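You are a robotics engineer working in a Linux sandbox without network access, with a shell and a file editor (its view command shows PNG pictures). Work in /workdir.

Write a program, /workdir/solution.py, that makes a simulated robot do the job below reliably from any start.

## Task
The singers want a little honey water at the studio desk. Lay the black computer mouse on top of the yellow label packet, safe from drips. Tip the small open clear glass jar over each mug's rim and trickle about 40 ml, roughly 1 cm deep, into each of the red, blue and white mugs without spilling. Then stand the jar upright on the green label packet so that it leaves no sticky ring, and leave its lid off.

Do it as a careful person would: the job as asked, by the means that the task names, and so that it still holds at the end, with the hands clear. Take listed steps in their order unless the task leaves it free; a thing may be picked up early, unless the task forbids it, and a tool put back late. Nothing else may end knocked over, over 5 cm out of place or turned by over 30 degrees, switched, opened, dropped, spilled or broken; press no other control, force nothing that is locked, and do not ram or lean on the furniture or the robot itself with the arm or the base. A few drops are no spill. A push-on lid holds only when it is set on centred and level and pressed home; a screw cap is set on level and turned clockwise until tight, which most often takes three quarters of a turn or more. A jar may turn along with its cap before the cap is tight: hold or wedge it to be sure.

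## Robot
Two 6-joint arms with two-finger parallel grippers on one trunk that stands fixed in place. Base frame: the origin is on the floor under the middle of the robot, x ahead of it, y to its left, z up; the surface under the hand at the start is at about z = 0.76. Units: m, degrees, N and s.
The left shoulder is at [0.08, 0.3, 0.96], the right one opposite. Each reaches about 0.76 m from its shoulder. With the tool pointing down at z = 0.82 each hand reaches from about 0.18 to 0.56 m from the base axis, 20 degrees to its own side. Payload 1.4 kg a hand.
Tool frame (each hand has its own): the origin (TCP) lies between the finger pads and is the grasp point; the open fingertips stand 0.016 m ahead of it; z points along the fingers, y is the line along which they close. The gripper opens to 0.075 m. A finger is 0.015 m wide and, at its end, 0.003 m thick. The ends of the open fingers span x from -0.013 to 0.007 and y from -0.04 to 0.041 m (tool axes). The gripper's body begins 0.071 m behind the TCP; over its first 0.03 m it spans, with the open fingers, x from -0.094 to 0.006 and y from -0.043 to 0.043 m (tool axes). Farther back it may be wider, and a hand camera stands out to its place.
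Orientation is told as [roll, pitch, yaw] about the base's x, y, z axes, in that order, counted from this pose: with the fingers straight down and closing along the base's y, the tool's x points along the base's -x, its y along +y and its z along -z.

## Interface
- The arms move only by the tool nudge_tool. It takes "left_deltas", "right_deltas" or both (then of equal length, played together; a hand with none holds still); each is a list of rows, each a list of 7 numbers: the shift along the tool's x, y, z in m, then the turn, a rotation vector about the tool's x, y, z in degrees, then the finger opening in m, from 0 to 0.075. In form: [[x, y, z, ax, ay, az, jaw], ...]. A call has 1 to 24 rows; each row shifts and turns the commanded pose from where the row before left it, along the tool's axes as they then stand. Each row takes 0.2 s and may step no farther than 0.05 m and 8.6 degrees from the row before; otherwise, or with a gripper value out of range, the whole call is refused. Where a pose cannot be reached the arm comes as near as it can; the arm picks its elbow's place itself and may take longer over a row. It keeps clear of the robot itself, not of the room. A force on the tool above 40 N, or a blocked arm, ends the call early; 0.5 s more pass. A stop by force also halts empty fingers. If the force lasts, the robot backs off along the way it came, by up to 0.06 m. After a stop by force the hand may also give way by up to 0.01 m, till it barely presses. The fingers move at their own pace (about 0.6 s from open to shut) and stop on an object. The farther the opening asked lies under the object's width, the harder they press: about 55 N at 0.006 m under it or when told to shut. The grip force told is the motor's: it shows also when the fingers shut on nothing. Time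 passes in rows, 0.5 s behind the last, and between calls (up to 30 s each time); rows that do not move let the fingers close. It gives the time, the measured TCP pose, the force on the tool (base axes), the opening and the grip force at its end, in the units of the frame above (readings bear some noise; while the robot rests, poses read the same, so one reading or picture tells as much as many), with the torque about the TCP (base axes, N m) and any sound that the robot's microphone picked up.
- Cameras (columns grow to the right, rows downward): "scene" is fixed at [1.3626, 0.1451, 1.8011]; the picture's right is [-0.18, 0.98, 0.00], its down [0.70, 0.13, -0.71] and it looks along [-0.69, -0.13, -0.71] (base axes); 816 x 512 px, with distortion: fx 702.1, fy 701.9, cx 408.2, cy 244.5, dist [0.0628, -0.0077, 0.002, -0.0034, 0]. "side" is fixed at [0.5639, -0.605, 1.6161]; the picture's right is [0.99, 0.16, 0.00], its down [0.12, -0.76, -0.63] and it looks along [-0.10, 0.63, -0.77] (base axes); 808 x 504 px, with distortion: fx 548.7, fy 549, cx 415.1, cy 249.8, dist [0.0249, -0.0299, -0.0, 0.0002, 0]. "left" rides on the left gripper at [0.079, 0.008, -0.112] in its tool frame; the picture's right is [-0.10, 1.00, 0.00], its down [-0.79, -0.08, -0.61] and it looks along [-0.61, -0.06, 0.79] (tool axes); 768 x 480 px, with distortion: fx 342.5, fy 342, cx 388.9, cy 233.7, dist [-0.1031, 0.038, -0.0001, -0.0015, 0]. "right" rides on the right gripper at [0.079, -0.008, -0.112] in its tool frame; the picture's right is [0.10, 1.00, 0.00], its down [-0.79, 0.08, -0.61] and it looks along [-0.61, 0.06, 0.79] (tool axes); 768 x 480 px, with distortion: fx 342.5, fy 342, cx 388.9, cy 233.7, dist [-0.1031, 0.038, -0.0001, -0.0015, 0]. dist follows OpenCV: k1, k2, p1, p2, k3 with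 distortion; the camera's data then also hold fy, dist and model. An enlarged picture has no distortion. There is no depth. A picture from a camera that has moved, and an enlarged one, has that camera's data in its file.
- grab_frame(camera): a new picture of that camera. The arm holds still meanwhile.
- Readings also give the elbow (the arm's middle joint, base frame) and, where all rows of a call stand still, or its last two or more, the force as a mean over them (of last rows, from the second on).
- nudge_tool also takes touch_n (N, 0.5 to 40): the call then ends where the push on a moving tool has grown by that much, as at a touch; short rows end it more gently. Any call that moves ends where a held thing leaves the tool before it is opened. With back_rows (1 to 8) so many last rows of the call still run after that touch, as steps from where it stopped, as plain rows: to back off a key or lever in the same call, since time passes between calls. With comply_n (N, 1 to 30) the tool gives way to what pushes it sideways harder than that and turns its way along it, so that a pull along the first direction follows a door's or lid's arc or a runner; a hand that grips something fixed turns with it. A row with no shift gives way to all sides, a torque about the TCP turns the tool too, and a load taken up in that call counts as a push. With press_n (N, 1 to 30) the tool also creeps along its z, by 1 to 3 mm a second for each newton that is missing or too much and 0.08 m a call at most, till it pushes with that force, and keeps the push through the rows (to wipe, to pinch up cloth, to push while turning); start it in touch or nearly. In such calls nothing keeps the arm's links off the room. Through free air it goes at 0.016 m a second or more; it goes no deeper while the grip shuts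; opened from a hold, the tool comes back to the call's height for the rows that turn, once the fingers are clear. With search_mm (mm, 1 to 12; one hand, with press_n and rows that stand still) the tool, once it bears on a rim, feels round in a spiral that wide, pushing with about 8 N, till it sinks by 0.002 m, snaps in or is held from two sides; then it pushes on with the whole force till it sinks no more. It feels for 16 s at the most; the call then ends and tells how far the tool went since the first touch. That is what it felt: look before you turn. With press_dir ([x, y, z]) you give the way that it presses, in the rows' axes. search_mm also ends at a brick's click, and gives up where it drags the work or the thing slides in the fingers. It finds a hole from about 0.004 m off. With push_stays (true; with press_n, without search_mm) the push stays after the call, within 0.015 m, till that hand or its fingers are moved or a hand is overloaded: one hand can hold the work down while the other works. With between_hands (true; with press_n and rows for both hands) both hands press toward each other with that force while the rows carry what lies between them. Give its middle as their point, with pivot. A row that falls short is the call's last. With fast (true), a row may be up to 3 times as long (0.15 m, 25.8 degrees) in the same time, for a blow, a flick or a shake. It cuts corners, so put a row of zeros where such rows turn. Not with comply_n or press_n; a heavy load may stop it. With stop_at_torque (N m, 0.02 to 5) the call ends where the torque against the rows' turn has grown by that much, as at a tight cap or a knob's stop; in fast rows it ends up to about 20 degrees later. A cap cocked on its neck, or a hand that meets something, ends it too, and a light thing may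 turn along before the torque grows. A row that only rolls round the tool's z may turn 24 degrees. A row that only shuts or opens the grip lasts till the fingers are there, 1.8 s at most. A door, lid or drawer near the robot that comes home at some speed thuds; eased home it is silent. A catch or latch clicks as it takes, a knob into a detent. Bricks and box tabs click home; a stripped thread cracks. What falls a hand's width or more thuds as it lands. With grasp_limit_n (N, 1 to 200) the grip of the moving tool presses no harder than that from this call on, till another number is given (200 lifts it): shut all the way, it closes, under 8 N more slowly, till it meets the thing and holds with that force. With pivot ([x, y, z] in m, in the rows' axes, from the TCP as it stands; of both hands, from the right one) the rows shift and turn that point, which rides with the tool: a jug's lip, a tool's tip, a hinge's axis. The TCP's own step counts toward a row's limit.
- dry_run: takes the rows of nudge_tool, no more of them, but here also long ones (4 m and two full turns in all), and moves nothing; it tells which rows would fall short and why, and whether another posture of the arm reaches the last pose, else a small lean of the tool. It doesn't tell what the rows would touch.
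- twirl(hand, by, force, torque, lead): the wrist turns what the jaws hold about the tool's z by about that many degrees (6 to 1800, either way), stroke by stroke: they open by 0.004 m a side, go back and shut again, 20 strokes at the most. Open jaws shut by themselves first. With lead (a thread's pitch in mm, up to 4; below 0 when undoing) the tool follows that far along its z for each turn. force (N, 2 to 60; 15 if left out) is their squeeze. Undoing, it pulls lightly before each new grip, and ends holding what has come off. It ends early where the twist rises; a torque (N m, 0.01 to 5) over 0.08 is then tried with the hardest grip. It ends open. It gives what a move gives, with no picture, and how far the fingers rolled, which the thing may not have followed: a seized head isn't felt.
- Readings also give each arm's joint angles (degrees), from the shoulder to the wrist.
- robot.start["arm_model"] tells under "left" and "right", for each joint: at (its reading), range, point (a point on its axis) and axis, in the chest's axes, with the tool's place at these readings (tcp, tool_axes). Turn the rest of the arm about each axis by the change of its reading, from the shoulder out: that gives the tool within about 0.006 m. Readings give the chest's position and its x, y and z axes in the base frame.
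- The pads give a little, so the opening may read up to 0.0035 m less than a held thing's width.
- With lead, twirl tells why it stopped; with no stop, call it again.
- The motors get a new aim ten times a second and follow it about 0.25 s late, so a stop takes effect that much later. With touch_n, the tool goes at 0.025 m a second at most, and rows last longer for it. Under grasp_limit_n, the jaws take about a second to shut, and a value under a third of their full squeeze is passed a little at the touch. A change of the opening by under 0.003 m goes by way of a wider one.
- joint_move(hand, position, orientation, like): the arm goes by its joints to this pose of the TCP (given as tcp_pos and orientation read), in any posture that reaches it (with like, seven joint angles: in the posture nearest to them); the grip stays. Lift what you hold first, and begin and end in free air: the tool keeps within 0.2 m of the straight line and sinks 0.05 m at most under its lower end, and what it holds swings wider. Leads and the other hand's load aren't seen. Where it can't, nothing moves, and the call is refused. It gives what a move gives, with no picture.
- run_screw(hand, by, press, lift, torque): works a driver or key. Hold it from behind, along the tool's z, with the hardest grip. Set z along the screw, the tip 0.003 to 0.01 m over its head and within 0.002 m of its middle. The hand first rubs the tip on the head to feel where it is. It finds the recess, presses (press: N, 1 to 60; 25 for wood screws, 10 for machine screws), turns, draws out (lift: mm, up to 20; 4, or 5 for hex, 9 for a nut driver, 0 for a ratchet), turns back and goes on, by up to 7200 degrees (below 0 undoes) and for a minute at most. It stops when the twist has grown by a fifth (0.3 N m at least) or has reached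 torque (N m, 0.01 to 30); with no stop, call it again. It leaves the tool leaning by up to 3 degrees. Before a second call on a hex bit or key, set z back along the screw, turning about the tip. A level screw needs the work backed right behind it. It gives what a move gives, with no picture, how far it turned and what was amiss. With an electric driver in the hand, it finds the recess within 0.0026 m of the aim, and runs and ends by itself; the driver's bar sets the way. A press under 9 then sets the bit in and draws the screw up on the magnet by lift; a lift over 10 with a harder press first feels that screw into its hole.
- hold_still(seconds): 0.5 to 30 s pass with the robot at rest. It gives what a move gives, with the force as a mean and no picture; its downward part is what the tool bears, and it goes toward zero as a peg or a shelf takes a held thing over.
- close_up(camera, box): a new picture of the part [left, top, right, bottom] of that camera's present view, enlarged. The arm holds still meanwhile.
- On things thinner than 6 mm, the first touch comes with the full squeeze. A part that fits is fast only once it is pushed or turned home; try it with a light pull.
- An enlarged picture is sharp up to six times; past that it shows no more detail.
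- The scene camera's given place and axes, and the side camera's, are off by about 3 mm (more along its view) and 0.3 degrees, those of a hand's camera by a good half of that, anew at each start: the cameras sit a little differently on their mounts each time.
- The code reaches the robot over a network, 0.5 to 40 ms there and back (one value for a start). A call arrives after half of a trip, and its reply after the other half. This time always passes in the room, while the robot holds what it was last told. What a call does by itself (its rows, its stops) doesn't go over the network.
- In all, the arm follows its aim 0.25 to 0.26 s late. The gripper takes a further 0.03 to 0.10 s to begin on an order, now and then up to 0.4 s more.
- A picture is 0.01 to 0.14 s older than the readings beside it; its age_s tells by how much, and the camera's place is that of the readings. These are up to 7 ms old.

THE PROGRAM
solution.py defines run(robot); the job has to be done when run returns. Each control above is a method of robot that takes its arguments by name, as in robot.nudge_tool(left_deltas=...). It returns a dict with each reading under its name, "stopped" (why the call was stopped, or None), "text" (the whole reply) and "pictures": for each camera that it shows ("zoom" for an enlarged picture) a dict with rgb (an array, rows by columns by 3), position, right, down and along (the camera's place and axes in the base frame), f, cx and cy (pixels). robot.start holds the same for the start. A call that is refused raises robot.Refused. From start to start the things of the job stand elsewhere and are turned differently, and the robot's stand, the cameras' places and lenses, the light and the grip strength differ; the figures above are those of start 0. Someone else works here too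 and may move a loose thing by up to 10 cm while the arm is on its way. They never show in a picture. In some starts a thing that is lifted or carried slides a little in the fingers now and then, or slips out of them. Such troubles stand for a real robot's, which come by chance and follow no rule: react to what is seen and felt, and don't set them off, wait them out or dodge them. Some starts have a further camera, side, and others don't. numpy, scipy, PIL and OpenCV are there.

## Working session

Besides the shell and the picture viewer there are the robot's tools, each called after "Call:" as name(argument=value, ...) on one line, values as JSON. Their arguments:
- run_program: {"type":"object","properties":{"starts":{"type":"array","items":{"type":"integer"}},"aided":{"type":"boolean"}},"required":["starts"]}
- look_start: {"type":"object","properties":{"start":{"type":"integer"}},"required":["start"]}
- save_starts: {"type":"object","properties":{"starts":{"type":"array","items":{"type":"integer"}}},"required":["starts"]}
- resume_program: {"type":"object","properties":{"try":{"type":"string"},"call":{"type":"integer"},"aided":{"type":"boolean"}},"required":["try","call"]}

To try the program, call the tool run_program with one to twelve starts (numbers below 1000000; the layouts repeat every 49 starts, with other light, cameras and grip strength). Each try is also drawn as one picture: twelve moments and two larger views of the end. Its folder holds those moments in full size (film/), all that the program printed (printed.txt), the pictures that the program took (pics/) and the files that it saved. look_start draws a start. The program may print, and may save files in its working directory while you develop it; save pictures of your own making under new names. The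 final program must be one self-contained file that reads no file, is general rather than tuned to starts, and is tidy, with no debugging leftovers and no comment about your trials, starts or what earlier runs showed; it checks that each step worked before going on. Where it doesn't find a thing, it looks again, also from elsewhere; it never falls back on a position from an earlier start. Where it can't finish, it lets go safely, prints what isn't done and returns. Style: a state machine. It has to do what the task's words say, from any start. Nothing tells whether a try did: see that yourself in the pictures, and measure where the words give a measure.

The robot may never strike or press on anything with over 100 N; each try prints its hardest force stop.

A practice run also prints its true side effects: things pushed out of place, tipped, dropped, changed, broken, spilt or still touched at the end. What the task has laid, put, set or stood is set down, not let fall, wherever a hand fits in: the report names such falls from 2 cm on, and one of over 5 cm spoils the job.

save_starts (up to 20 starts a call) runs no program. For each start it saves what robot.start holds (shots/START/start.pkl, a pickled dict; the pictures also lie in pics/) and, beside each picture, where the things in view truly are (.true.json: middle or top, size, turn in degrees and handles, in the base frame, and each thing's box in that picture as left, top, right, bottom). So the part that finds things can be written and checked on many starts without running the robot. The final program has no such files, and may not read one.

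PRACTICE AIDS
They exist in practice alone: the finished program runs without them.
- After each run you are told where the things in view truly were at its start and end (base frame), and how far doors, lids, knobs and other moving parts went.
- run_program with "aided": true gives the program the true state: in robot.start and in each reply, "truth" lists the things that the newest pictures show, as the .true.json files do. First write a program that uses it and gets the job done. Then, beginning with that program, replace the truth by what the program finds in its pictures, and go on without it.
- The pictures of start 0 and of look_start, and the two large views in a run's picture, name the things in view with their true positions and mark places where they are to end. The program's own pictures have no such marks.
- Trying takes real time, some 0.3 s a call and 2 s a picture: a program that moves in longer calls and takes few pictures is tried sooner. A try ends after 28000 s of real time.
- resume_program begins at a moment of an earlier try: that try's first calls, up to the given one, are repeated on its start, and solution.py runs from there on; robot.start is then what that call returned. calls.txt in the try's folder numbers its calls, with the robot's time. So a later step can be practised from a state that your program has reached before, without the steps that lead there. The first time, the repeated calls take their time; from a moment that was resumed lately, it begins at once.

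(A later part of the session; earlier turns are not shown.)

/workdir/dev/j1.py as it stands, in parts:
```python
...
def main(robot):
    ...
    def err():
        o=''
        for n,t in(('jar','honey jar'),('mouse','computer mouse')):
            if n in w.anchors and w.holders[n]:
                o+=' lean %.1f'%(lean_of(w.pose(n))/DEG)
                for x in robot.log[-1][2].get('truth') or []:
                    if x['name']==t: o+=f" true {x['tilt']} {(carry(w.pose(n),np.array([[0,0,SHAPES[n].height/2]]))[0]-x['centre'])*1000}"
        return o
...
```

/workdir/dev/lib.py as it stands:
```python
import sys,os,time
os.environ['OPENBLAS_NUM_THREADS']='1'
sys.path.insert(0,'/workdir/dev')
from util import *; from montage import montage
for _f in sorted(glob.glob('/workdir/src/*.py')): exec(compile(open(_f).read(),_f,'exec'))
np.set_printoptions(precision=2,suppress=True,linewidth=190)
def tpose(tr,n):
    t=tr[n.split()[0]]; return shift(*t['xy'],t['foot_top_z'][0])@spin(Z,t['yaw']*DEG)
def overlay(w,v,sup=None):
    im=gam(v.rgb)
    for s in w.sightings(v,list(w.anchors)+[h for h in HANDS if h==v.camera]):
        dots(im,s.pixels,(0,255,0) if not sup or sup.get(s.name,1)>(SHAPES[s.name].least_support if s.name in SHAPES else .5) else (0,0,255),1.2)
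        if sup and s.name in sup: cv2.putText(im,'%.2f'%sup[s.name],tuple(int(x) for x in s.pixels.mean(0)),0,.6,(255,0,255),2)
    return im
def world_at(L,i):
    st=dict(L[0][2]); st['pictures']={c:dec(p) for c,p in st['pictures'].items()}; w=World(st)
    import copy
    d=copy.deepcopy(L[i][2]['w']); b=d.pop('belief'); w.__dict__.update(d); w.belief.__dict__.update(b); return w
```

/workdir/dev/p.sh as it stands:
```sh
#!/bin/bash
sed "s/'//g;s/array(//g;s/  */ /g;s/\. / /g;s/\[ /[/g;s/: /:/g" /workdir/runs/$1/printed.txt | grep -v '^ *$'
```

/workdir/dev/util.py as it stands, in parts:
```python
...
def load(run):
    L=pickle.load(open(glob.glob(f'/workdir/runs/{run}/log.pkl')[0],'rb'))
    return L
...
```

```bash
cd /workdir; dev/p.sh 018_start8 | cut -c1-170 | awk 'NR>18' | head -150
```

```text
 12 c sc y:99 
 12 search scene m [(76, 590, 248, 760), (45, 266, -111, 760), (41, 278, 24, 760)]
 13 c sc m:89 
 13 search scene j [(48, 366, -47, 760), (36, 418, 72, 780), (34, 634, -323, 760)]
 14 c sc j:98 
 15 g sc 1:94 2:97 3:94 g:94 y:90 m:100 j:87 
== decide 18 left None []
plan mouse 5.8 left [55 0 12.]
== take 18 left mouse []
19 R 26.8 [272 -552 999] e [-1 -0.1 1 ] 0.4 o74.9 F5 
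20 L 30.8 [388 266 999] e [-0.7 2.1 -2.2] 0.5 o74.9 F2 
 21 g le 2:81 g:94 y:98 m:99 j:100 
23 L 35.2 [576 275 903] e [0.6 -1.4 2.9] 0.2 o74.9 F6 
 24 g le 3:86 y:97 2:83 j:84 g:98 m:95 
25 L 37.7 [580 273 864] e [0.8 -0.1 -0.6] 0.3 o74.9 F2 
 26 g le 3:83 y:92 2:84 j:86 g:97 m:90 
27 L 40.2 [584 275 818] e [0.5 1 -1.6] 0.3 o74.9 F2 
 28 g le 3:84 y:85 m:86 2:80 g:100 j:75 
29 L 42.3 [588 262 799] e [-0.7 0.9 0.4] 0.2 o74.9 F3 
 30 g le y:89 m:92 3:63 g:95 j:84 
31 L 44.3 [591 251 781] e [-1.1 -0.1 -1.9] 0.4 o74.9 F7 
 32 g le y:85 m:96 g:86 3:65 j:84 
33 L 46.2 [591 251 771] e [0.4 1.1 5.5] 0.3 o74.9 F4 
34 L 47.7 [592 252 777] e [0.2 -0.5 -0.1] 0.4 o64.0 F6 
35 L 49.0 [592 251 777] e [0.6 0.8 0.4] 0.2 o64.0 F2 
TAKE:stopped in row 13 (left hand):the held thing left the tool; the commanded pose is now the measured one
== recover 36 left mouse []
37 L 53.9 [588 253 870] e [0 -0.3 -2.3] 0.1 o74.9 F2 
38 L 55.6 [582 253 903] e [-1.4 0.4 -7.6] 0.7 o74.9 F2 
== survey 38 left mouse []
39 L 60.9 [272 552 999] e [0.1 0.4 1.8] 0.6 o74.9 F5 
 40 g le 
41 R 62.3 [272 -552 999] e [1.4 0.1 0.4] 0.4 o74.9 F1 
 42 g ri 
 43 c sc j:100 
 44 search scene m [(77, 590, 252, 760), (44, 262, -107, 760), (41, 278, -187, 760)]
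 45 c sc m:90 
 46 g sc 1:96 2:97 3:94 g:94 y:90 j:86 m:100 
== decide 46 left mouse []
plan mouse 4.2 left [55 0 6.]
== take 46 left mouse []
47 R 67.7 [272 -552 999] e [-1.6 1.3 -2.7] 0.6 o74.9 F2 
48 L 71.6 [388 269 999] e [-2.4 0.5 -0.9] 0.7 o74.9 F3 
 49 g le 2:87 g:94 y:97 m:97 3:80 1:100 j:96 
51 L 75.8 [576 280 903] e [0.9 -2 3 ] 0.4 o74.9 F1 
 52 g le 3:84 y:95 2:88 j:85 g:98 m:90 
53 L 77.9 [579 278 862] e [2.2 0.6 2.3] 0.7 o74.9 F2 
 54 g le 3:83 y:92 2:82 j:87 m:84 g:98 
55 L 80.0 [583 280 818] e [0 -0.2 0.7] 0.1 o74.9 F3 
 56 g le 3:81 y:80 m:90 2:79 g:97 j:80 
57 L 81.9 [586 267 800] e [-0.5 0.3 -1 ] 0.1 o74.9 F8 
 58 g le y:86 m:89 3:65 g:98 j:83 
59 L 83.8 [590 255 781] e [-0.3 0.4 -2.4] 0.2 o74.9 F14 
 60 g le y:84 m:90 g:81 j:83 
61 L 85.5 [590 255 771] e [1.6 0.3 7 ] 0.3 o74.9 F5 
62 L 87.1 [591 256 778] e [0.3 -0.1 0 ] 0.2 o64.4 F4 
63 L 88.4 [592 255 778] e [0.5 -0.3 -0 ] 0.1 o64.4 F5 
64 L 92.3 [583 255 904] e [-1.2 -0.9 -4.3] 0.7 o64.4 F5 
== decide 64 left mouse []
== set_down 64 left mouse []
65 L 96.8 [382 83 904] e [1.1 0.7 -0.8] 0.3 o64.4 F5 
 66 g le 1:89 2:91 j:87 y:96 lean 0.4 true 1 [5 3.5 -1 ]
67 L 98.8 [383 86 857] e [0.5 -2.4 1.4] 0.2 o64.4 F1 
 68 g le j:89 1:91 y:97 3:80 2:87 lean 0.5 true 0 [4.7 4.1 -0.3]
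69 L 100.9 [381 85 812] e [-2.7 -0.3 -0.9] 0.3 o64.4 F1 
 70 g le j:85 y:91 lean 0.3 true 0 [3.2 5.7 -0 ]
71 L 103.1 [381 85 796] e [0.2 -1.2 1.3] 0.3 o64.4 F4 
72 L 104.4 [381 85 795] e [1.8 -0.6 2 ] 0.5 o64.4 F7 
73 L 105.9 [383 84 797] e [1.2 -0.9 0.1] 0.6 o74.9 F5 
74 L 107.8 [358 91 834] e [-0.2 -0.6 -2.3] 0.3 o74.9 F4 
75 L 110.4 [358 91 903] e [-2.2 0.5 -1.5] 0.6 o74.9 F4 
 76 g le g:97 1:92 3:89 j:91 m:96 2:75 
== survey 76 left mouse []
78 L 117.6 [272 552 999] e [-0.4 -1.4 -2 ] 0.7 o74.9 F4 
 79 g le 
80 R 119.0 [272 -552 999] e [-0.3 1.2 1.6] 0.4 o74.9 F1 
 81 g ri 
 82 c sc j:98 
 83 c sc m:90 
 84 g sc 1:94 2:97 3:93 g:94 j:84 m:97 y:82 
== decide 84 left mouse []
plan jar 0.8 right 46 3 True
== take 84 right jar [red, blue, white]
85 L 122.6 [272 552 999] e [0.2 -0.4 -0.6] 0.2 o74.9 F4 
87 R 128.9 [312 -87 999] e [5 2.9 -1 ] 1.0 o74.9 F2 
 88 g ri g:90 2:89 1:99 3:88 j:89 m:82 y:82 
90 R 132.5 [328 -70 924] e [1.9 -1.1 2.4] 0.2 o74.9 F3 
 91 g ri 3:85 g:99 2:90 1:97 j:86 m:80 
92 R 135.1 [330 -70 873] e [-2.3 -1.3 -0.8] 0.2 o74.9 F3 
 93 g ri g:96 3:97 j:87 1:83 y:90 m:68 
94 R 137.6 [327 -70 827] e [-0.7 -1.4 0.5] 0.1 o74.9 F3 
 95 g ri g:89 j:84 1:64 y:84 
96 R 139.6 [344 -59 817] e [1.5 -0.4 0.8] 0.4 o74.9 F4 
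 97 g ri g:50 j:87 1:69 3:65 
 98 c sc g:100 
99 R 142.1 [359 -47 805] e [0.8 0.3 -0.1] 0.4 o74.9 F3 
 100 g ri g:94 j:74 1:76 y:81 
101 R 144.4 [360 -46 806] e [0.2 -0.4 -0.3] 0.2 o68.3 F4 
102 R 145.7 [360 -47 806] e [1.1 0.3 1.2] 0.1 o68.3 F4 
TAKE:stopped in row 17 (right hand):the held thing left the tool; the commanded pose is now the measured one
== recover 103 right jar [red, blue, white]
104 R 151.2 [372 -37 948] e [0.2 0 0.4] 0.1 o74.9 F1 
105 R 152.5 [372 -37 948] e [0 0 0.] 0.0 o74.9 F1 
== survey 105 right jar [red, blue, white]
107 R 158.8 [272 -552 999] e [-1.4 0.9 -0.8] 0.5 o74.9 F5 
 108 g ri 
109 L 160.2 [272 552 999] e [0.7 1.5 0.4] 0.5 o74.9 F4 
 110 g le 
 111 c sc m:33 
 112 search scene m [(72, 394, 128, 760), (45, 274, -115, 760), (44, 274, -19, 760)]
 113 c sc m:86 
 113 search scene j [(33, 630, -323, 760), (28, 554, 412, 760), (27, 394, 36, 760)]
 114 c sc j:48 
 115 c sc j:28 
 116 c sc j:24 
 117 search left j [(28, 722, 444, 760), (28, 730, 560, 760), (26, 722, 404, 760)]
 118 c le j:42 
 119 c le j:35 
 120 c le j:32 
 121 search right j [(27, 742, -439, 760), (24, 766, -403, 760), (24, 438, -439, 760)]
 122 c ri j:39 
 123 c ri j:40 
 124 c ri j:33 
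125 R 168.9 [384 -242 999] e [1.6 -0.5 -1.2] 0.6 o74.9 F3 
 126 g ri 1:78 2:82 g:99 y:55 3:80 
 127 c sc y:36 
128 L 173.9 [384 242 999] e [-0.2 1.2 0.7] 0.4 o74.9 F4 
 129 g le 2:90 g:94 1:98 3:97 m:60 
 130 c sc m:88 
 131 search scene y [(38, 390, 92, 760), (37, 366, 44, 760), (29, 694, -251, 760)]
 132 c sc y:89 
 132 search scene j [(35, 630, -323, 760), (28, 558, 412, 760), (27, 462, -279, 760)]
 133 c sc j:51 
 134 c sc j:23 
 135 c sc j:21 
 136 search left j [(33, 562, -247, 760), (33, 674, 140, 760), (32, 710, -199, 760)]
 137 c le j:40 
 138 c le j:47 
 139 c le 
 140 search right j [(34, 842, -267, 760), (28, 730, -43, 760), (26, 606, -351, 760)]
 141 c ri j:41 
 142 c ri j:15 
 143 c ri j:42 
145 R 188.5 [88 -628 999] e [-1.3 -10.3 -4.6] 0.6 o74.9 F4 
 146 g ri 
148 L 195.0 [88 628 999] e [1.4 -0.3 -9.3] 1.2 o74.9 F2 
 149 g le 
 150 c sc m:88 
 151 search scene j [(34, 630, -323, 760), (28, 554, 412, 760), (27, 394, 36, 760)]
 152 c sc j:52 
```

```bash
cd /workdir; dev/p.sh 018_start15 | cut -c1-170 | awk 'NR<=62'; ls runs/018_start15/pics | head -70 | tr '\n' ' '; cat dev/v17.py
```

```text
NO SIDE
== rise 0 left None []
1 L 2.0 [399 297 955] e [-2.6 -0.5 -1.3] 0.3 o75.0 F2 
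2 R 4.0 [397 -299 954] e [-0.7 0 -1.8] 0.3 o75.0 F2 
== survey 2 left None []
3 L 7.7 [272 552 999] e [-0.9 -0.4 1.5] 0.3 o75.0 F4 
 4 g le 
5 R 11.5 [272 -552 999] e [0.3 -0.5 -0.3] 0.1 o75.0 F2 
 6 g ri 
 7 search scene 1 [(78, 570, -363, 760), (75, 766, -23, 760), (72, 754, -259, 760)]
 8 c sc 1:99 
 8 search scene 2 [(76, 766, -27, 760), (73, 754, -263, 760), (43, 370, 136, 760)]
 9 c sc 2:100 
 9 search scene 3 [(72, 754, -267, 760), (44, 370, 136, 760), (42, 366, 344, 760)]
 10 c sc 3:96 
 10 search scene g [(79, 598, -207, 760), (35, 650, -179, 760), (26, 538, -199, 760)]
 11 c sc g:100 
 11 search scene y [(79, 434, 52, 760), (45, 486, 64, 760), (39, 826, -275, 760)]
 12 c sc y:99 
 12 search scene m [(78, 614, 280, 760), (48, 374, 252, 760), (47, 342, -311, 760)]
 13 c sc m:79 
 13 search scene j [(45, 574, 4, 760), (34, 782, 36, 760), (26, 434, -283, 760)]
 14 c sc j:92 
 15 g sc 1:90 2:98 3:93 g:93 y:95 m:100 j:81 
== decide 18 left None []
plan mouse 10.2 left [54.9 3 12 ]
== take 18 left mouse []
19 R 26.3 [272 -552 999] e [-0.8 0.7 -0 ] 0.2 o75.0 F3 
20 L 30.2 [389 286 999] e [4 -1.7 -3.1] 0.6 o75.0 F3 
 21 g le 3:91 g:97 y:94 m:100 j:81 
23 L 34.4 [593 304 905] e [-1.2 1.1 0.8] 0.3 o75.0 F12 
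 24 g le 2:90 3:88 y:94 m:77 j:75 
25 L 36.7 [593 301 867] e [-1.1 -0.3 -9.8] 1.1 o75.0 F12 
 26 g le 2:87 3:90 y:96 m:74 j:76 
27 L 39.1 [599 303 820] e [1.2 -0.5 2 ] 0.2 o75.0 F1 
 28 g le 2:97 y:92 3:86 m:85 j:76 
29 L 41.0 [605 291 803] e [0.6 -0.6 -0.1] 0.4 o75.0 F4 
 30 g le y:94 m:86 2:95 3:92 
31 L 43.1 [610 280 783] e [-0.7 0.6 -0.4] 0.1 o75.0 F2 
 32 g le y:95 m:86 2:96 3:94 
33 L 45.3 [610 280 773] e [3.8 0.1 6.9] 0.6 o75.0 F5 
34 L 46.9 [613 280 780] e [-0.4 0.1 -0.6] 0.2 o64.0 F3 
35 L 48.2 [613 280 779] e [0.6 -0.6 0.9] 0.2 o64.0 F2 
36 L 52.1 [604 279 906] e [1 -2.6 -0.6] 0.6 o64.0 F12 
== decide 36 left mouse []
== set_down 36 left mouse []
37 L 56.4 [427 51 906] e [-0.2 -0.3 -0.8] 0.3 o64.0 F3 
 38 g le 1:66 3:82 2:89 j:82 y:99 lean 1.0 true 1 [-6.4 -0.9 -1.9]
39 L 58.8 [428 56 858] e [-0.2 -1.2 0.9] 0.4 o64.0 F4 
 40 g le 1:73 j:78 2:88 3:74 y:100 lean 0.7 true 1 [-6.6 0.6 -3.1]
41 L 61.2 [425 55 814] e [-0.1 -0.2 0.1] 0.3 o64.0 F1 
 42 g le 1:95 2:93 j:78 y:98 lean 0.3 true 0 [-6.8 1.2 -2.3]
43 L 63.6 [425 55 798] e [-0.7 -0.7 -0.2] 0.4 o64.0 F2 
44 L 65.0 [425 55 797] e [0.6 -0.5 0.1] 0.2 o64.0 F2 
45 L 66.5 [425 55 797] e [1.5 -0.4 0.6] 0.4 o75.0 F3 
46 L 68.4 [418 80 833] e [-2.6 1.1 -3.4] 0.7 o75.0 F3 
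47 L 71.2 [415 81 905] e [-1.7 -0.5 0.8] 0.2 o75.0 F2 
 48 g le 1:94 2:89 g:95 j:78 3:89 m:96 
== survey 48 left mouse []
50 L 77.8 [272 552 999] e [0.9 -1.5 2.6] 0.7 o75.0 F2 
 51 g le 
52 R 79.2 [272 -552 999] e [0.5 -0.9 -0.5] 0.2 o75.0 F5 
000_left.json 000_left.png 000_right.json 000_right.png 000_scene.json 000_scene.png 000_side.json 000_side.png 005_left.json 005_left.png 007_right.json 007_right.png 008_scene.json 008_scene.png 009_zoom.json 009_zoom.png 010_zoom.json 010_zoom.png 011_zoom.json 011_zoom.png 012_zoom.json 012_zoom.png 013_zoom.json 013_zoom.png 015_zoom.json 015_zoom.png 016_zoom.json 016_zoom.png 017_scene.json 017_scene.png 018_zoom.json 018_zoom.png 019_zoom.json 019_zoom.png 020_zoom.json 020_zoom.png 024_left.json 024_left.png 025_left.json 025_left.png 027_left.json 027_left.png 030_left.json 030_left.png 032_left.json 032_left.png 034_left.json 034_left.png 037_left.json 037_left.png 045_left.json 045_left.png 047_left.json 047_left.png 049_left.json 049_left.png 057_left.json 057_left.png 061_left.json 061_left.png 063_right.json 063_right.png 064_zoom.json 064_zoom.png 065_zoom.json 065_zoom.png 066_scene.json 066_scene.png 067_zoom.json 067_zoom.png from lib import *
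run=sys.argv[1]; name=sys.argv[2]; L=load(run); ims=[]; idx=list(map(int,sys.argv[3:]))
for i in idx:
    w=world_at(L,i); v=View(L[i][1]['camera'],pic(L,i)); s=w.observe(v,[name]); ims.append(overlay(w,v,s))
montage(ims,'/workdir/out/m1.png',min(3,len(ims)) if len(ims)!=4 else 2,500,idx)
```

View /workdir/runs/018_start8/film.png

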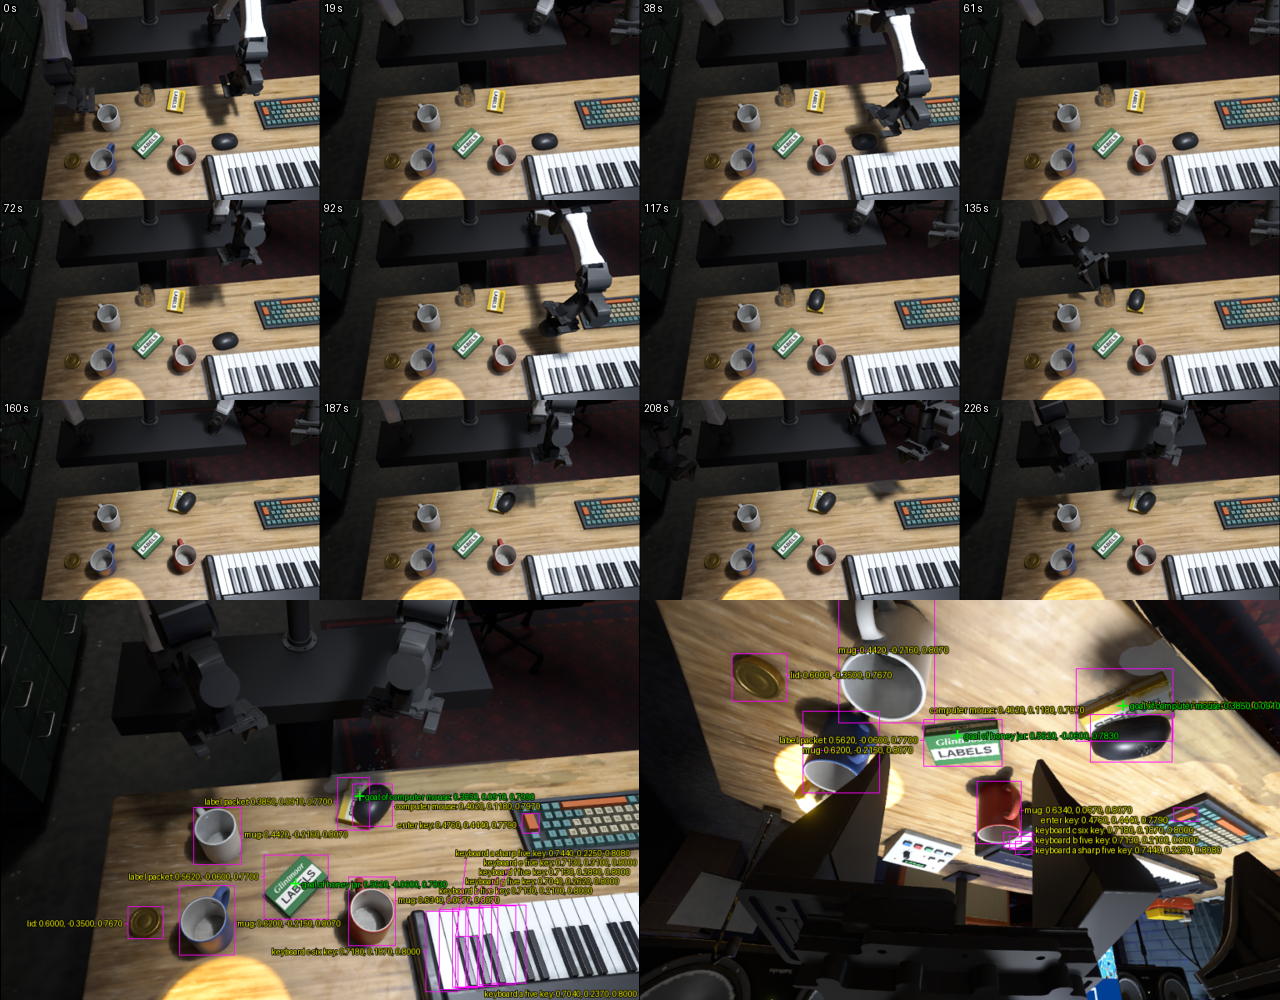

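```bash
cd /workdir; grep -l "left the tool" runs/*/printed.txt; grep -H "left the tool" runs/*/printed.txt | cut -c1-150; ls runs | tr '\n' ' '; cd dev; python3 - <<'E'
from lib import *
L=load('018_start8')
for i in (35,36,37,102,103,104):
    r=L[i][2]; print(i,L[i][0],len(list(L[i][1].values())[0]),r['text'][:700].replace('\n',' | ')); print([ (x['name'],x['centre'],x.get('tilt')) for x in r.get('truth') or [] if x['name'] in('honey jar','computer mouse')])
E
```

```text
runs/008_start245/printed.txt
runs/011_start0/printed.txt
runs/012_start15/printed.txt
runs/012_start17/printed.txt
runs/012_start22/printed.txt
runs/012_start35/printed.txt
runs/013_start22/printed.txt
runs/016_start4/printed.txt
runs/017_start14/printed.txt
runs/018_start8/printed.txt
runs/008_start245/printed.txt:70 r 107.9 err [-21.1 -27.2  10.8] dq [ 39.9  60.3 -86.2  20.3 -35.4  15.7] trim [ 0.1  0.4  0.2 -0.6 -0.1  0. ] 0.0 sto
runs/011_start0/printed.txt:SET_DOWN: stopped in row 6 (right hand): the held thing left the tool; the commanded pose is now the measured one
runs/012_start15/printed.txt:SET_DOWN: stopped in row 8 (right hand): the held thing left the tool; the commanded pose is now the measured one
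runs/012_start17/printed.txt:TAKE: stopped in row 9 (left hand): the held thing left the tool; the commanded pose is now the measured one
runs/012_start22/printed.txt:TAKE: stopped in row 10 (left hand): the held thing left the tool; the commanded pose is now the measured one
runs/012_start22/printed.txt:TAKE: stopped in row 14 (left hand): the held thing left the tool; the commanded pose is now the measured one
runs/012_start22/printed.txt:TAKE: stopped in row 17 (left hand): the held thing left the tool; the commanded pose is now the measured one
runs/012_start35/printed.txt:TAKE: stopped in row 9 (left hand): the held thing left the tool; the commanded pose is now the measured one
runs/013_start22/printed.txt:13 114.0 [0.5463, 0.1148, 0.9506] 0.0 40.9 [-0.5, 0.7, -0.2] [([0.566, 0.174, 0.795], 90)] stopped in row 1 (left hand): 
runs/016_start4/printed.txt:TAKE: stopped in row 8 (right hand): the held thing left the tool; the commanded pose is now the measured one
runs/017_start14/printed.txt:TAKE: stopped in row 12 (left hand): the held thing left the tool; the commanded pose is now the measured one
runs/018_start8/printed.txt:TAKE: stopped in row 13 (left hand): the held thing left the tool; the commanded pose is now the measured one
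runs/018_start8/printed.txt:TAKE: stopped in row 17 (right hand): the held thing left the tool; the commanded pose is now the measured one
003_start5 004_start1 004_start14 004_start18 005_start20 005_start8 006_start0 007_start0 008_start0 008_start147 008_start196 008_start245 008_start49 008_start98 009_start0 009_start147 009_start196 009_start245 009_start49 009_start98 010_start0 010_start147 010_start196 010_start245 010_start49 010_start98 011_start0 011_start2 011_start3 011_start7 012_start1 012_start12 012_start13 012_start15 012_start17 012_start19 012_start22 012_start28 012_start35 012_start49 012_start5 012_start8 013_start22 014_start35 015_start35 016_start1 016_start10 016_start11 016_start15 016_start19 016_start21 016_start22 016_start30 016_start35 016_start4 016_start6 016_start9 017_start14 017_start16 017_start18 017_start20 017_start23 017_start24 017_start25 017_start26 017_start27 017_start29 018_start12 018_start15 018_start19 018_start30 018_start31 018_start32 018_start33 018_start34 018_start8 35 nudge_tool 4 time: 49.0 | left_tcp_pos: [0.5891, 0.2557, 0.7792] | left_orientation: [-2.4, -38.3, -71.2] | left_ft_force: [0.9, -0.1, 2.2] | left_torque: [0.14, -0.05, 0.04] | left_opening: 0.064 | left_grasp_force: 52.7 | left_joint angles: [-2.5, 64.2, 0.0, 54.5, 51.7, 52.7, -71.3] | left_elbow: [0.317, 0.311, 1.0749] | right_tcp_pos: [0.2712, -0.5538, 1.0015] | right_orientation: [-0.1, -20.2, -50.3] | right_ft_force: [-1.6, 1.7, -1.7] | right_torque: [-0.05, -0.05, -0.04] | right_opening: 0.0749 | right_grasp_force: 0.1 | right_joint angles: [-50.2, 3.7, 0.0, 95.8, 60.3, 90.2, 0.1] | right_elbow: [0.0841, -0.3292, 1.223] | left joints allow a turn about the tool's z of: [40.0, -50.0] | chest position: [-0.0001, -0.0002, 0.9599] | chest 
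[('computer mouse', [0.59, 0.246, 0.778], 0), ('honey jar', [0.361, -0.05, 0.808], 0)]
36 nudge_tool 17 time: 52.1 | left_tcp_pos: [0.5847, 0.2558, 0.8724] | left_orientation: [-1.3, -38.2, -72.0] | left_ft_force: [-0.1, 0.0, 0.3] | left_torque: [0.0, 0.09, 0.03] | left_opening: 0.0 | left_grasp_force: 40.7 | left_joint angles: [-2.5, 57.3, 0.0, 46.4, 66.0, 53.0, -71.5] | left_elbow: [0.3018, 0.31, 1.1029] | right_tcp_pos: [0.2714, -0.5537, 1.0017] | right_orientation: [-0.1, -20.2, -50.3] | right_ft_force: [0.4, -0.2, -0.2] | right_torque: [0.04, -0.01, 0.0] | right_opening: 0.0749 | right_grasp_force: 0.1 | right_joint angles: [-50.2, 3.7, 0.0, 95.8, 60.3, 90.1, 0.1] | right_elbow: [0.0841, -0.3281, 1.2229] | left joints allow a turn about the tool's z of: [40.0, -30.0] | chest position: [-0.0, -0.0002, 0.9599] | chest axes: [[1
[('computer mouse', [0.585, 0.248, 0.777], 0), ('honey jar', [0.361, -0.05, 0.808], 0)]
37 nudge_tool 4 time: 53.9 | left_tcp_pos: [0.5847, 0.2555, 0.8701] | left_orientation: [-1.3, -38.2, -72.1] | left_ft_force: [-1.9, 0.3, -0.3] | left_mean force: [-0.06, 0.05, -0.01] | left_torque: [-0.01, 0.0, 0.01] | left_opening: 0.0749 | left_grasp_force: 0.0 | left_joint angles: [-2.4, 57.3, 0.0, 46.9, 65.5, 53.0, -71.5] | left_elbow: [0.3018, 0.31, 1.1029] | right_tcp_pos: [0.2714, -0.5537, 1.0017] | right_orientation: [-0.1, -20.2, -50.3] | right_ft_force: [0.4, 0.6, -0.4] | right_mean force: [0.13, 0.04, -0.13] | right_torque: [-0.02, 0.02, -0.03] | right_opening: 0.0749 | right_grasp_force: 0.1 | right_joint angles: [-50.2, 3.7, 0.0, 95.8, 60.3, 90.1, 0.1] | right_elbow: [0.0841, -0.3281, 1.2229] | left joints allow a turn about the t
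[('computer mouse', [0.585, 0.248, 0.777], 0), ('honey jar', [0.361, -0.05, 0.808], 0)]
102 nudge_tool 4 time: 145.7 | left_tcp_pos: [0.276, 0.5479, 0.9986] | left_orientation: [-3.5, -18.9, 50.9] | left_ft_force: [-1.5, -2.6, -1.7] | left_torque: [0.03, -0.06, 0.04] | left_opening: 0.0749 | left_grasp_force: 0.0 | left_joint angles: [-50.7, 4.5, 0.0, 95.4, 61.2, 86.6, 0.2] | left_elbow: [0.086, 0.3318, 1.2228] | right_tcp_pos: [0.3532, -0.0451, 0.8237] | right_orientation: [6.3, -63.9, 31.5] | right_ft_force: [-1.2, -1.2, -3.7] | right_torque: [0.08, -0.08, 0.0] | right_opening: 0.0683 | right_grasp_force: 52.8 | right_joint angles: [41.8, 20.3, 0.0, 154.9, -59.2, 92.9, 4.5] | right_elbow: [0.1431, -0.2259, 1.2079] | right joints allow a turn about the tool's z of: [110.0, -120.0] | chest position: [-0.0, -0.0002, 0.9599] | chest 
[('computer mouse', [0.385, 0.078, 0.797], 0), ('honey jar', [0.362, -0.05, 0.808], 0)]
103 nudge_tool 17 time: 149.5 | left_tcp_pos: [0.2761, 0.5479, 0.9987] | left_orientation: [-3.6, -18.9, 51.0] | left_ft_force: [-0.5, 0.2, 0.4] | left_torque: [0.01, -0.03, -0.02] | left_opening: 0.0749 | left_grasp_force: 0.1 | left_joint angles: [-50.7, 4.5, 0.0, 95.4, 61.2, 86.5, 0.3] | left_elbow: [0.086, 0.3318, 1.2228] | right_tcp_pos: [0.3616, -0.0368, 0.9614] | right_orientation: [9.8, -69.9, 28.3] | right_ft_force: [0.4, 0.1, 2.2] | right_torque: [-0.02, 0.08, 0.02] | right_opening: 0.0 | right_grasp_force: 40.9 | right_joint angles: [41.8, -9.5, 0.0, 145.9, -26.7, 92.8, 4.6] | right_elbow: [0.043, -0.3161, 1.2198] | right joints allow a turn about the tool's z of: [110.0, -120.0] | chest position: [-0.0, -0.0002, 0.9599] | chest axes: 
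[('computer mouse', [0.402, 0.118, 0.797], 0), ('honey jar', [0.219, 0.01, 0.082], 89)]
104 nudge_tool 4 time: 151.2 | left_tcp_pos: [0.276, 0.548, 0.9987] | left_orientation: [-3.5, -18.9, 51.0] | left_ft_force: [-0.1, -0.2, 0.5] | left_mean force: [-0.05, -0.21, 0.08] | left_torque: [-0.01, -0.02, 0.01] | left_opening: 0.0749 | left_grasp_force: 0.1 | left_joint angles: [-50.7, 4.5, 0.0, 95.4, 61.2, 86.5, 0.2] | left_elbow: [0.086, 0.3318, 1.2228] | right_tcp_pos: [0.3618, -0.0368, 0.9618] | right_orientation: [9.6, -70.0, 28.5] | right_ft_force: [-0.6, 0.2, 0.2] | right_mean force: [0.1, 0.1, 0.6] | right_torque: [0.02, -0.03, 0.0] | right_opening: 0.0749 | right_grasp_force: 0.0 | right_joint angles: [41.8, -9.5, 0.0, 145.9, -26.8, 92.9, 4.5] | right_elbow: [0.043, -0.3161, 1.2198] | right joints allow a turn about the tool's z
[('computer mouse', [0.402, 0.118, 0.797], 0), ('honey jar', [1.587, 0.096, 0.035], 90)]
```

```bash
cd /workdir/dev; python3 v17.py 018_start15 mouse 13 55 57 65 86 99
```

```text
(no output)
```

View /workdir/out/m1.png

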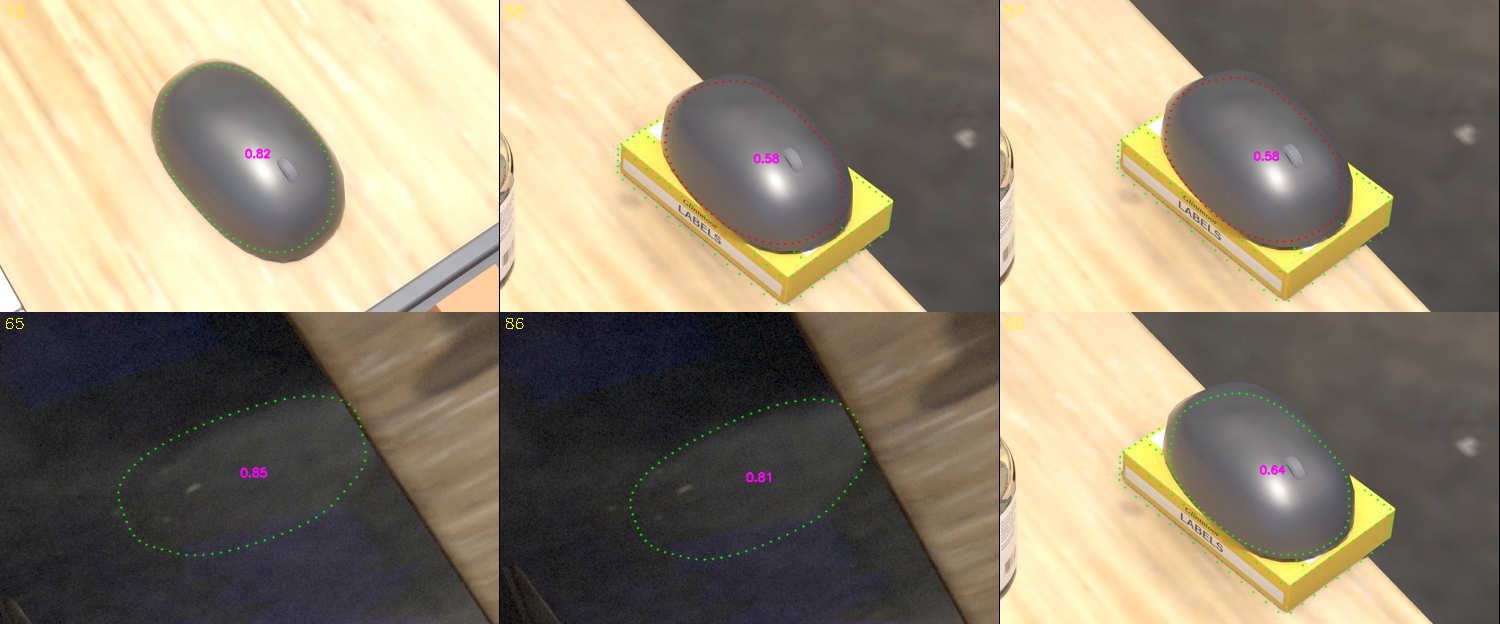

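```bash
cd /workdir; dev/p.sh 013_start22 | cut -c1-200 | head -30; dev/p.sh 014_start35 | cut -c1-200 | head -24; dev/p.sh 015_start35 | cut -c1-200 | head -24; cat dev/lib.py; ls dev
```

```text
0 103.1 [0.5438, 0.1156, 0.8263] 0.0693 54.5 [-0.1, 0.0, -6.9] [([0.548, 0.118, 0.808], 0)] None
1 103.9 [0.5412, 0.1161, 0.8288] 0.0693 53.9 [3.1, -0.4, -7.6] [([0.545, 0.119, 0.81], 1)] None
2 104.6 [0.5413, 0.1165, 0.8367] 0.0693 54.3 [5.4, -0.5, -8.6] [([0.545, 0.12, 0.818], 2)] None
3 105.3 [0.5428, 0.1153, 0.853] 0.0711 0.1 [0.3, 0.9, -4.1] [([0.541, 0.116, 0.808], 0)] None
4 106.9 [0.5463, 0.1133, 0.8683] 0.0514 53.8 [2.2, -0.2, -0.5] [([0.541, 0.119, 0.809], 2)] None
5 107.8 [0.543, 0.1155, 0.8692] 0.0514 53.9 [1.0, -1.0, -3.5] [([0.536, 0.121, 0.809], 3)] None
6 108.5 [0.5394, 0.1165, 0.8695] 0.0514 54.3 [4.6, -1.9, -3.7] [([0.531, 0.122, 0.81], 4)] None
7 109.3 [0.5373, 0.1171, 0.8741] 0.0514 54.3 [3.2, -1.5, -8.2] [([0.529, 0.123, 0.815], 5)] None
8 110.0 [0.5358, 0.1177, 0.881] 0.0514 53.7 [0.8, -0.6, -7.8] [([0.527, 0.123, 0.822], 5)] None
9 110.7 [0.535, 0.1179, 0.8891] 0.0514 53.8 [0.4, -0.3, -6.6] [([0.526, 0.124, 0.83], 5)] None
10 111.4 [0.5345, 0.1174, 0.8957] 0.0514 53.5 [0.1, -0.8, -6.5] [([0.526, 0.124, 0.836], 5)] None
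11 112.2 [0.5349, 0.1173, 0.9043] 0.0514 54.0 [0.6, -1.4, -6.8] [([0.526, 0.124, 0.845], 5)] None
12 112.9 [0.5378, 0.1156, 0.9275] 0.0525 0.1 [-0.7, 0.8, -3.4] [([0.549, 0.154, 0.816], 40)] None
13 114.0 [0.5463, 0.1148, 0.9506] 0.0 40.9 [-0.5, 0.7, -0.2] [([0.566, 0.174, 0.795], 90)] stopped in row 1 (left hand):the held thing left the tool; the commanded pose is now the measured one
start 86.5 [0.5636, 0.2748, 0.7859] 0.0749 0.1 [5.5, 0.1, -0.4] [([0.57, 0.282, 0.777], 0, -10.0)] None
move -0.004 87.5 [0.564, 0.2747, 0.7848] 0.0749 0.0 [2.9, -0.7, -1.0] [([0.57, 0.282, 0.777], 0, -10.0)] None
 shut 89.2 [0.5785, 0.2734, 0.8063] 0.0 42.9 [0.1, -0.8, 2.9] [([0.594, 0.296, 0.777], 0, -14.0)] None
move -0.004 87.4 [0.5641, 0.2748, 0.7843] [-1.8, -17.6, 80.9] 0.0749 [4.6, -1.0, -0.2] [([0.57, 0.282, 0.777], 0, -10.0)] None
move -0.004 88.4 [0.5645, 0.2745, 0.7831] [-2.0, -17.6, 80.9] 0.0749 [3.3, 0.8, 0.9] [([0.57, 0.282, 0.777], 0, -10.0)] None
move -0.004 89.3 [0.5655, 0.2744, 0.7818] [-2.4, -17.6, 81.0] 0.0749 [3.4, -0.2, 0.5] [([0.57, 0.282, 0.777], 0, -10.0)] None
move -0.004 90.2 [0.5673, 0.2746, 0.7806] [-2.8, -17.7, 81.2] 0.0749 [0.8, 0.7, 1.9] [([0.57, 0.282, 0.777], 0, -10.0)] None
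move -0.004 91.2 [0.567, 0.2745, 0.7782] [-2.9, -17.7, 81.2] 0.0749 [-0.8, 0.0, 1.5] [([0.57, 0.282, 0.777], 0, -10.0)] None
move -0.004 92.1 [0.5669, 0.2746, 0.7781] [-2.9, -17.7, 81.2] 0.0749 [2.2, -1.1, 2.7] [([0.57, 0.282, 0.777], 0, -10.0)] None
move -0.004 93.0 [0.5669, 0.2746, 0.7779] [-2.9, -17.7, 81.2] 0.0749 [0.0, 0.5, 5.6] [([0.57, 0.282, 0.777], 0, -10.0)] None
 shut 94.5 [0.5667, 0.2746, 0.7777] [-2.8, -17.7, 81.2] 0.0653 [-3.6, 0.6, 4.4] [([0.569, 0.283, 0.778], 0, -10.0)] None
move 0.012 96.3 [0.5654, 0.2746, 0.779] [-2.4, -17.6, 81.3] 0.0749 [-1.9, 0.2, 0.2] [([0.569, 0.283, 0.777], 0, -10.0)] None
 shut 97.7 [0.5657, 0.2743, 0.7789] [-2.5, -17.7, 81.2] 0.065 [-2.6, 1.1, 1.1] [([0.568, 0.283, 0.778], 0, -10.0)] None
move 0.004 99.7 [0.5643, 0.274, 0.779] [-2.0, -17.7, 81.1] 0.0749 [-4.5, 0.4, 0.8] [([0.568, 0.283, 0.777], 0, -10.0)] None
 shut 101.1 [0.5645, 0.2749, 0.779] [-2.1, -17.6, 81.2] 0.065 [-6.5, 0.5, -0.4] [([0.567, 0.283, 0.778], 0, -10.0)] None
move 0.004 103.3 [0.5626, 0.275, 0.7795] [-1.6, -17.6, 81.0] 0.0749 [-3.1, 0.9, 0.2] [([0.567, 0.283, 0.777], 0, -10.0)] None
 shut 104.7 [0.5614, 0.2751, 0.7801] [-1.3, -17.6, 81.0] 0.065 [-4.2, -0.3, -0.8] [([0.564, 0.284, 0.778], 0, -10.0)] None
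move 0.004 106.5 [0.5629, 0.2759, 0.7829] [-1.5, -17.7, 81.2] 0.0749 [6.1, -0.9, -2.4] [([0.564, 0.284, 0.777], 0, -10.0)] None
 shut 108.4 [0.5628, 0.2752, 0.7825] [-1.5, -17.7, 81.1] 0.0648 [1.4, 0.3, 0.2] [([0.565, 0.284, 0.778], 0, -10.0)] None
move 0.004 110.2 [0.5617, 0.2755, 0.783] [-1.2, -17.6, 81.0] 0.0749 [2.6, 0.6, -1.3] [([0.565, 0.284, 0.777], 0, -10.0)] None
 shut 111.6 [0.5615, 0.2758, 0.7833] [-1.1, -17.6, 81.0] 0.0648 [-2.7, -0.3, 0.4] [([0.563, 0.284, 0.778], 0, -10.0)] None
move 0.004 113.6 [0.5618, 0.2753, 0.7874] [-0.9, -17.6, 80.9] 0.0749 [-1.6, -0.3, -2.5] [([0.563, 0.284, 0.777], 0, -10.0)] None
 shut 115.4 [0.5735, 0.2743, 0.8084] [-4.6, -17.7, 82.0] 0.0 [-4.9, 0.5, 2.8] [([0.583, 0.294, 0.777], 0, -8.0)] None
import sys,os,time
os.environ['OPENBLAS_NUM_THREADS']='1'
sys.path.insert(0,'/workdir/dev')
from util import *; from montage import montage
for _f in sorted(glob.glob('/workdir/src/*.py')): exec(compile(open(_f).read(),_f,'exec'))
np.set_printoptions(precision=2,suppress=True,linewidth=190)
def tpose(tr,n):
    t=tr[n.split()[0]]; return shift(*t['xy'],t['foot_top_z'][0])@spin(Z,t['yaw']*DEG)
def overlay(w,v,sup=None):
    im=gam(v.rgb)
    for s in w.sightings(v,list(w.anchors)+[h for h in HANDS if h==v.camera]):
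        dots(im,s.pixels,(0,255,0) if not sup or sup.get(s.name,1)>(SHAPES[s.name].least_support if s.name in SHAPES else .5) else (0,0,255),1.2)
        if sup and s.name in sup: cv2.putText(im,'%.2f'%sup[s.name],tuple(int(x) for x in s.pixels.mean(0)),0,.6,(255,0,255),2)
    return im
def world_at(L,i):
    st=dict(L[0][2]); st['pictures']={c:dec(p) for c,p in st['pictures'].items()}; w=World(st)
    import copy
    d=copy.deepcopy(L[i][2]['w']); b=d.pop('belief'); w.__dict__.update(d); w.belief.__dict__.update(b); return w
base.py
col.py
e1.py
e2.py
e3.py
e4.py
e5.py
e6.py
e7.py
e8.py
ed.py
flow.py
j1.py
last_solution.py
lib.py
mk.sh
montage.py
p.sh
proj.py
rec.py
shape.py
shape2.py
shape3.py
shape4.py
t1.py
t10.py
t11.py
t12.py
t13.py
t14.py
t15.py
t16.py
t17.py
t18.py
t19.py
t2.py
t20.py
t21.py
t22.py
t23.py
t3.py
t4.py
t5.py
t5b.py
t6.py
t7.py
t8.py
t9.py
tab.py
tab2.py
tr.py
util.py
v1.py
v10.py
v11.py
v12.py
v13.py
v17.py
v18.py
v19.py
v2.py
v20.py
v3.py
v4.py
v5.py
v6.py
v7.py
v8.py
v9.py
```

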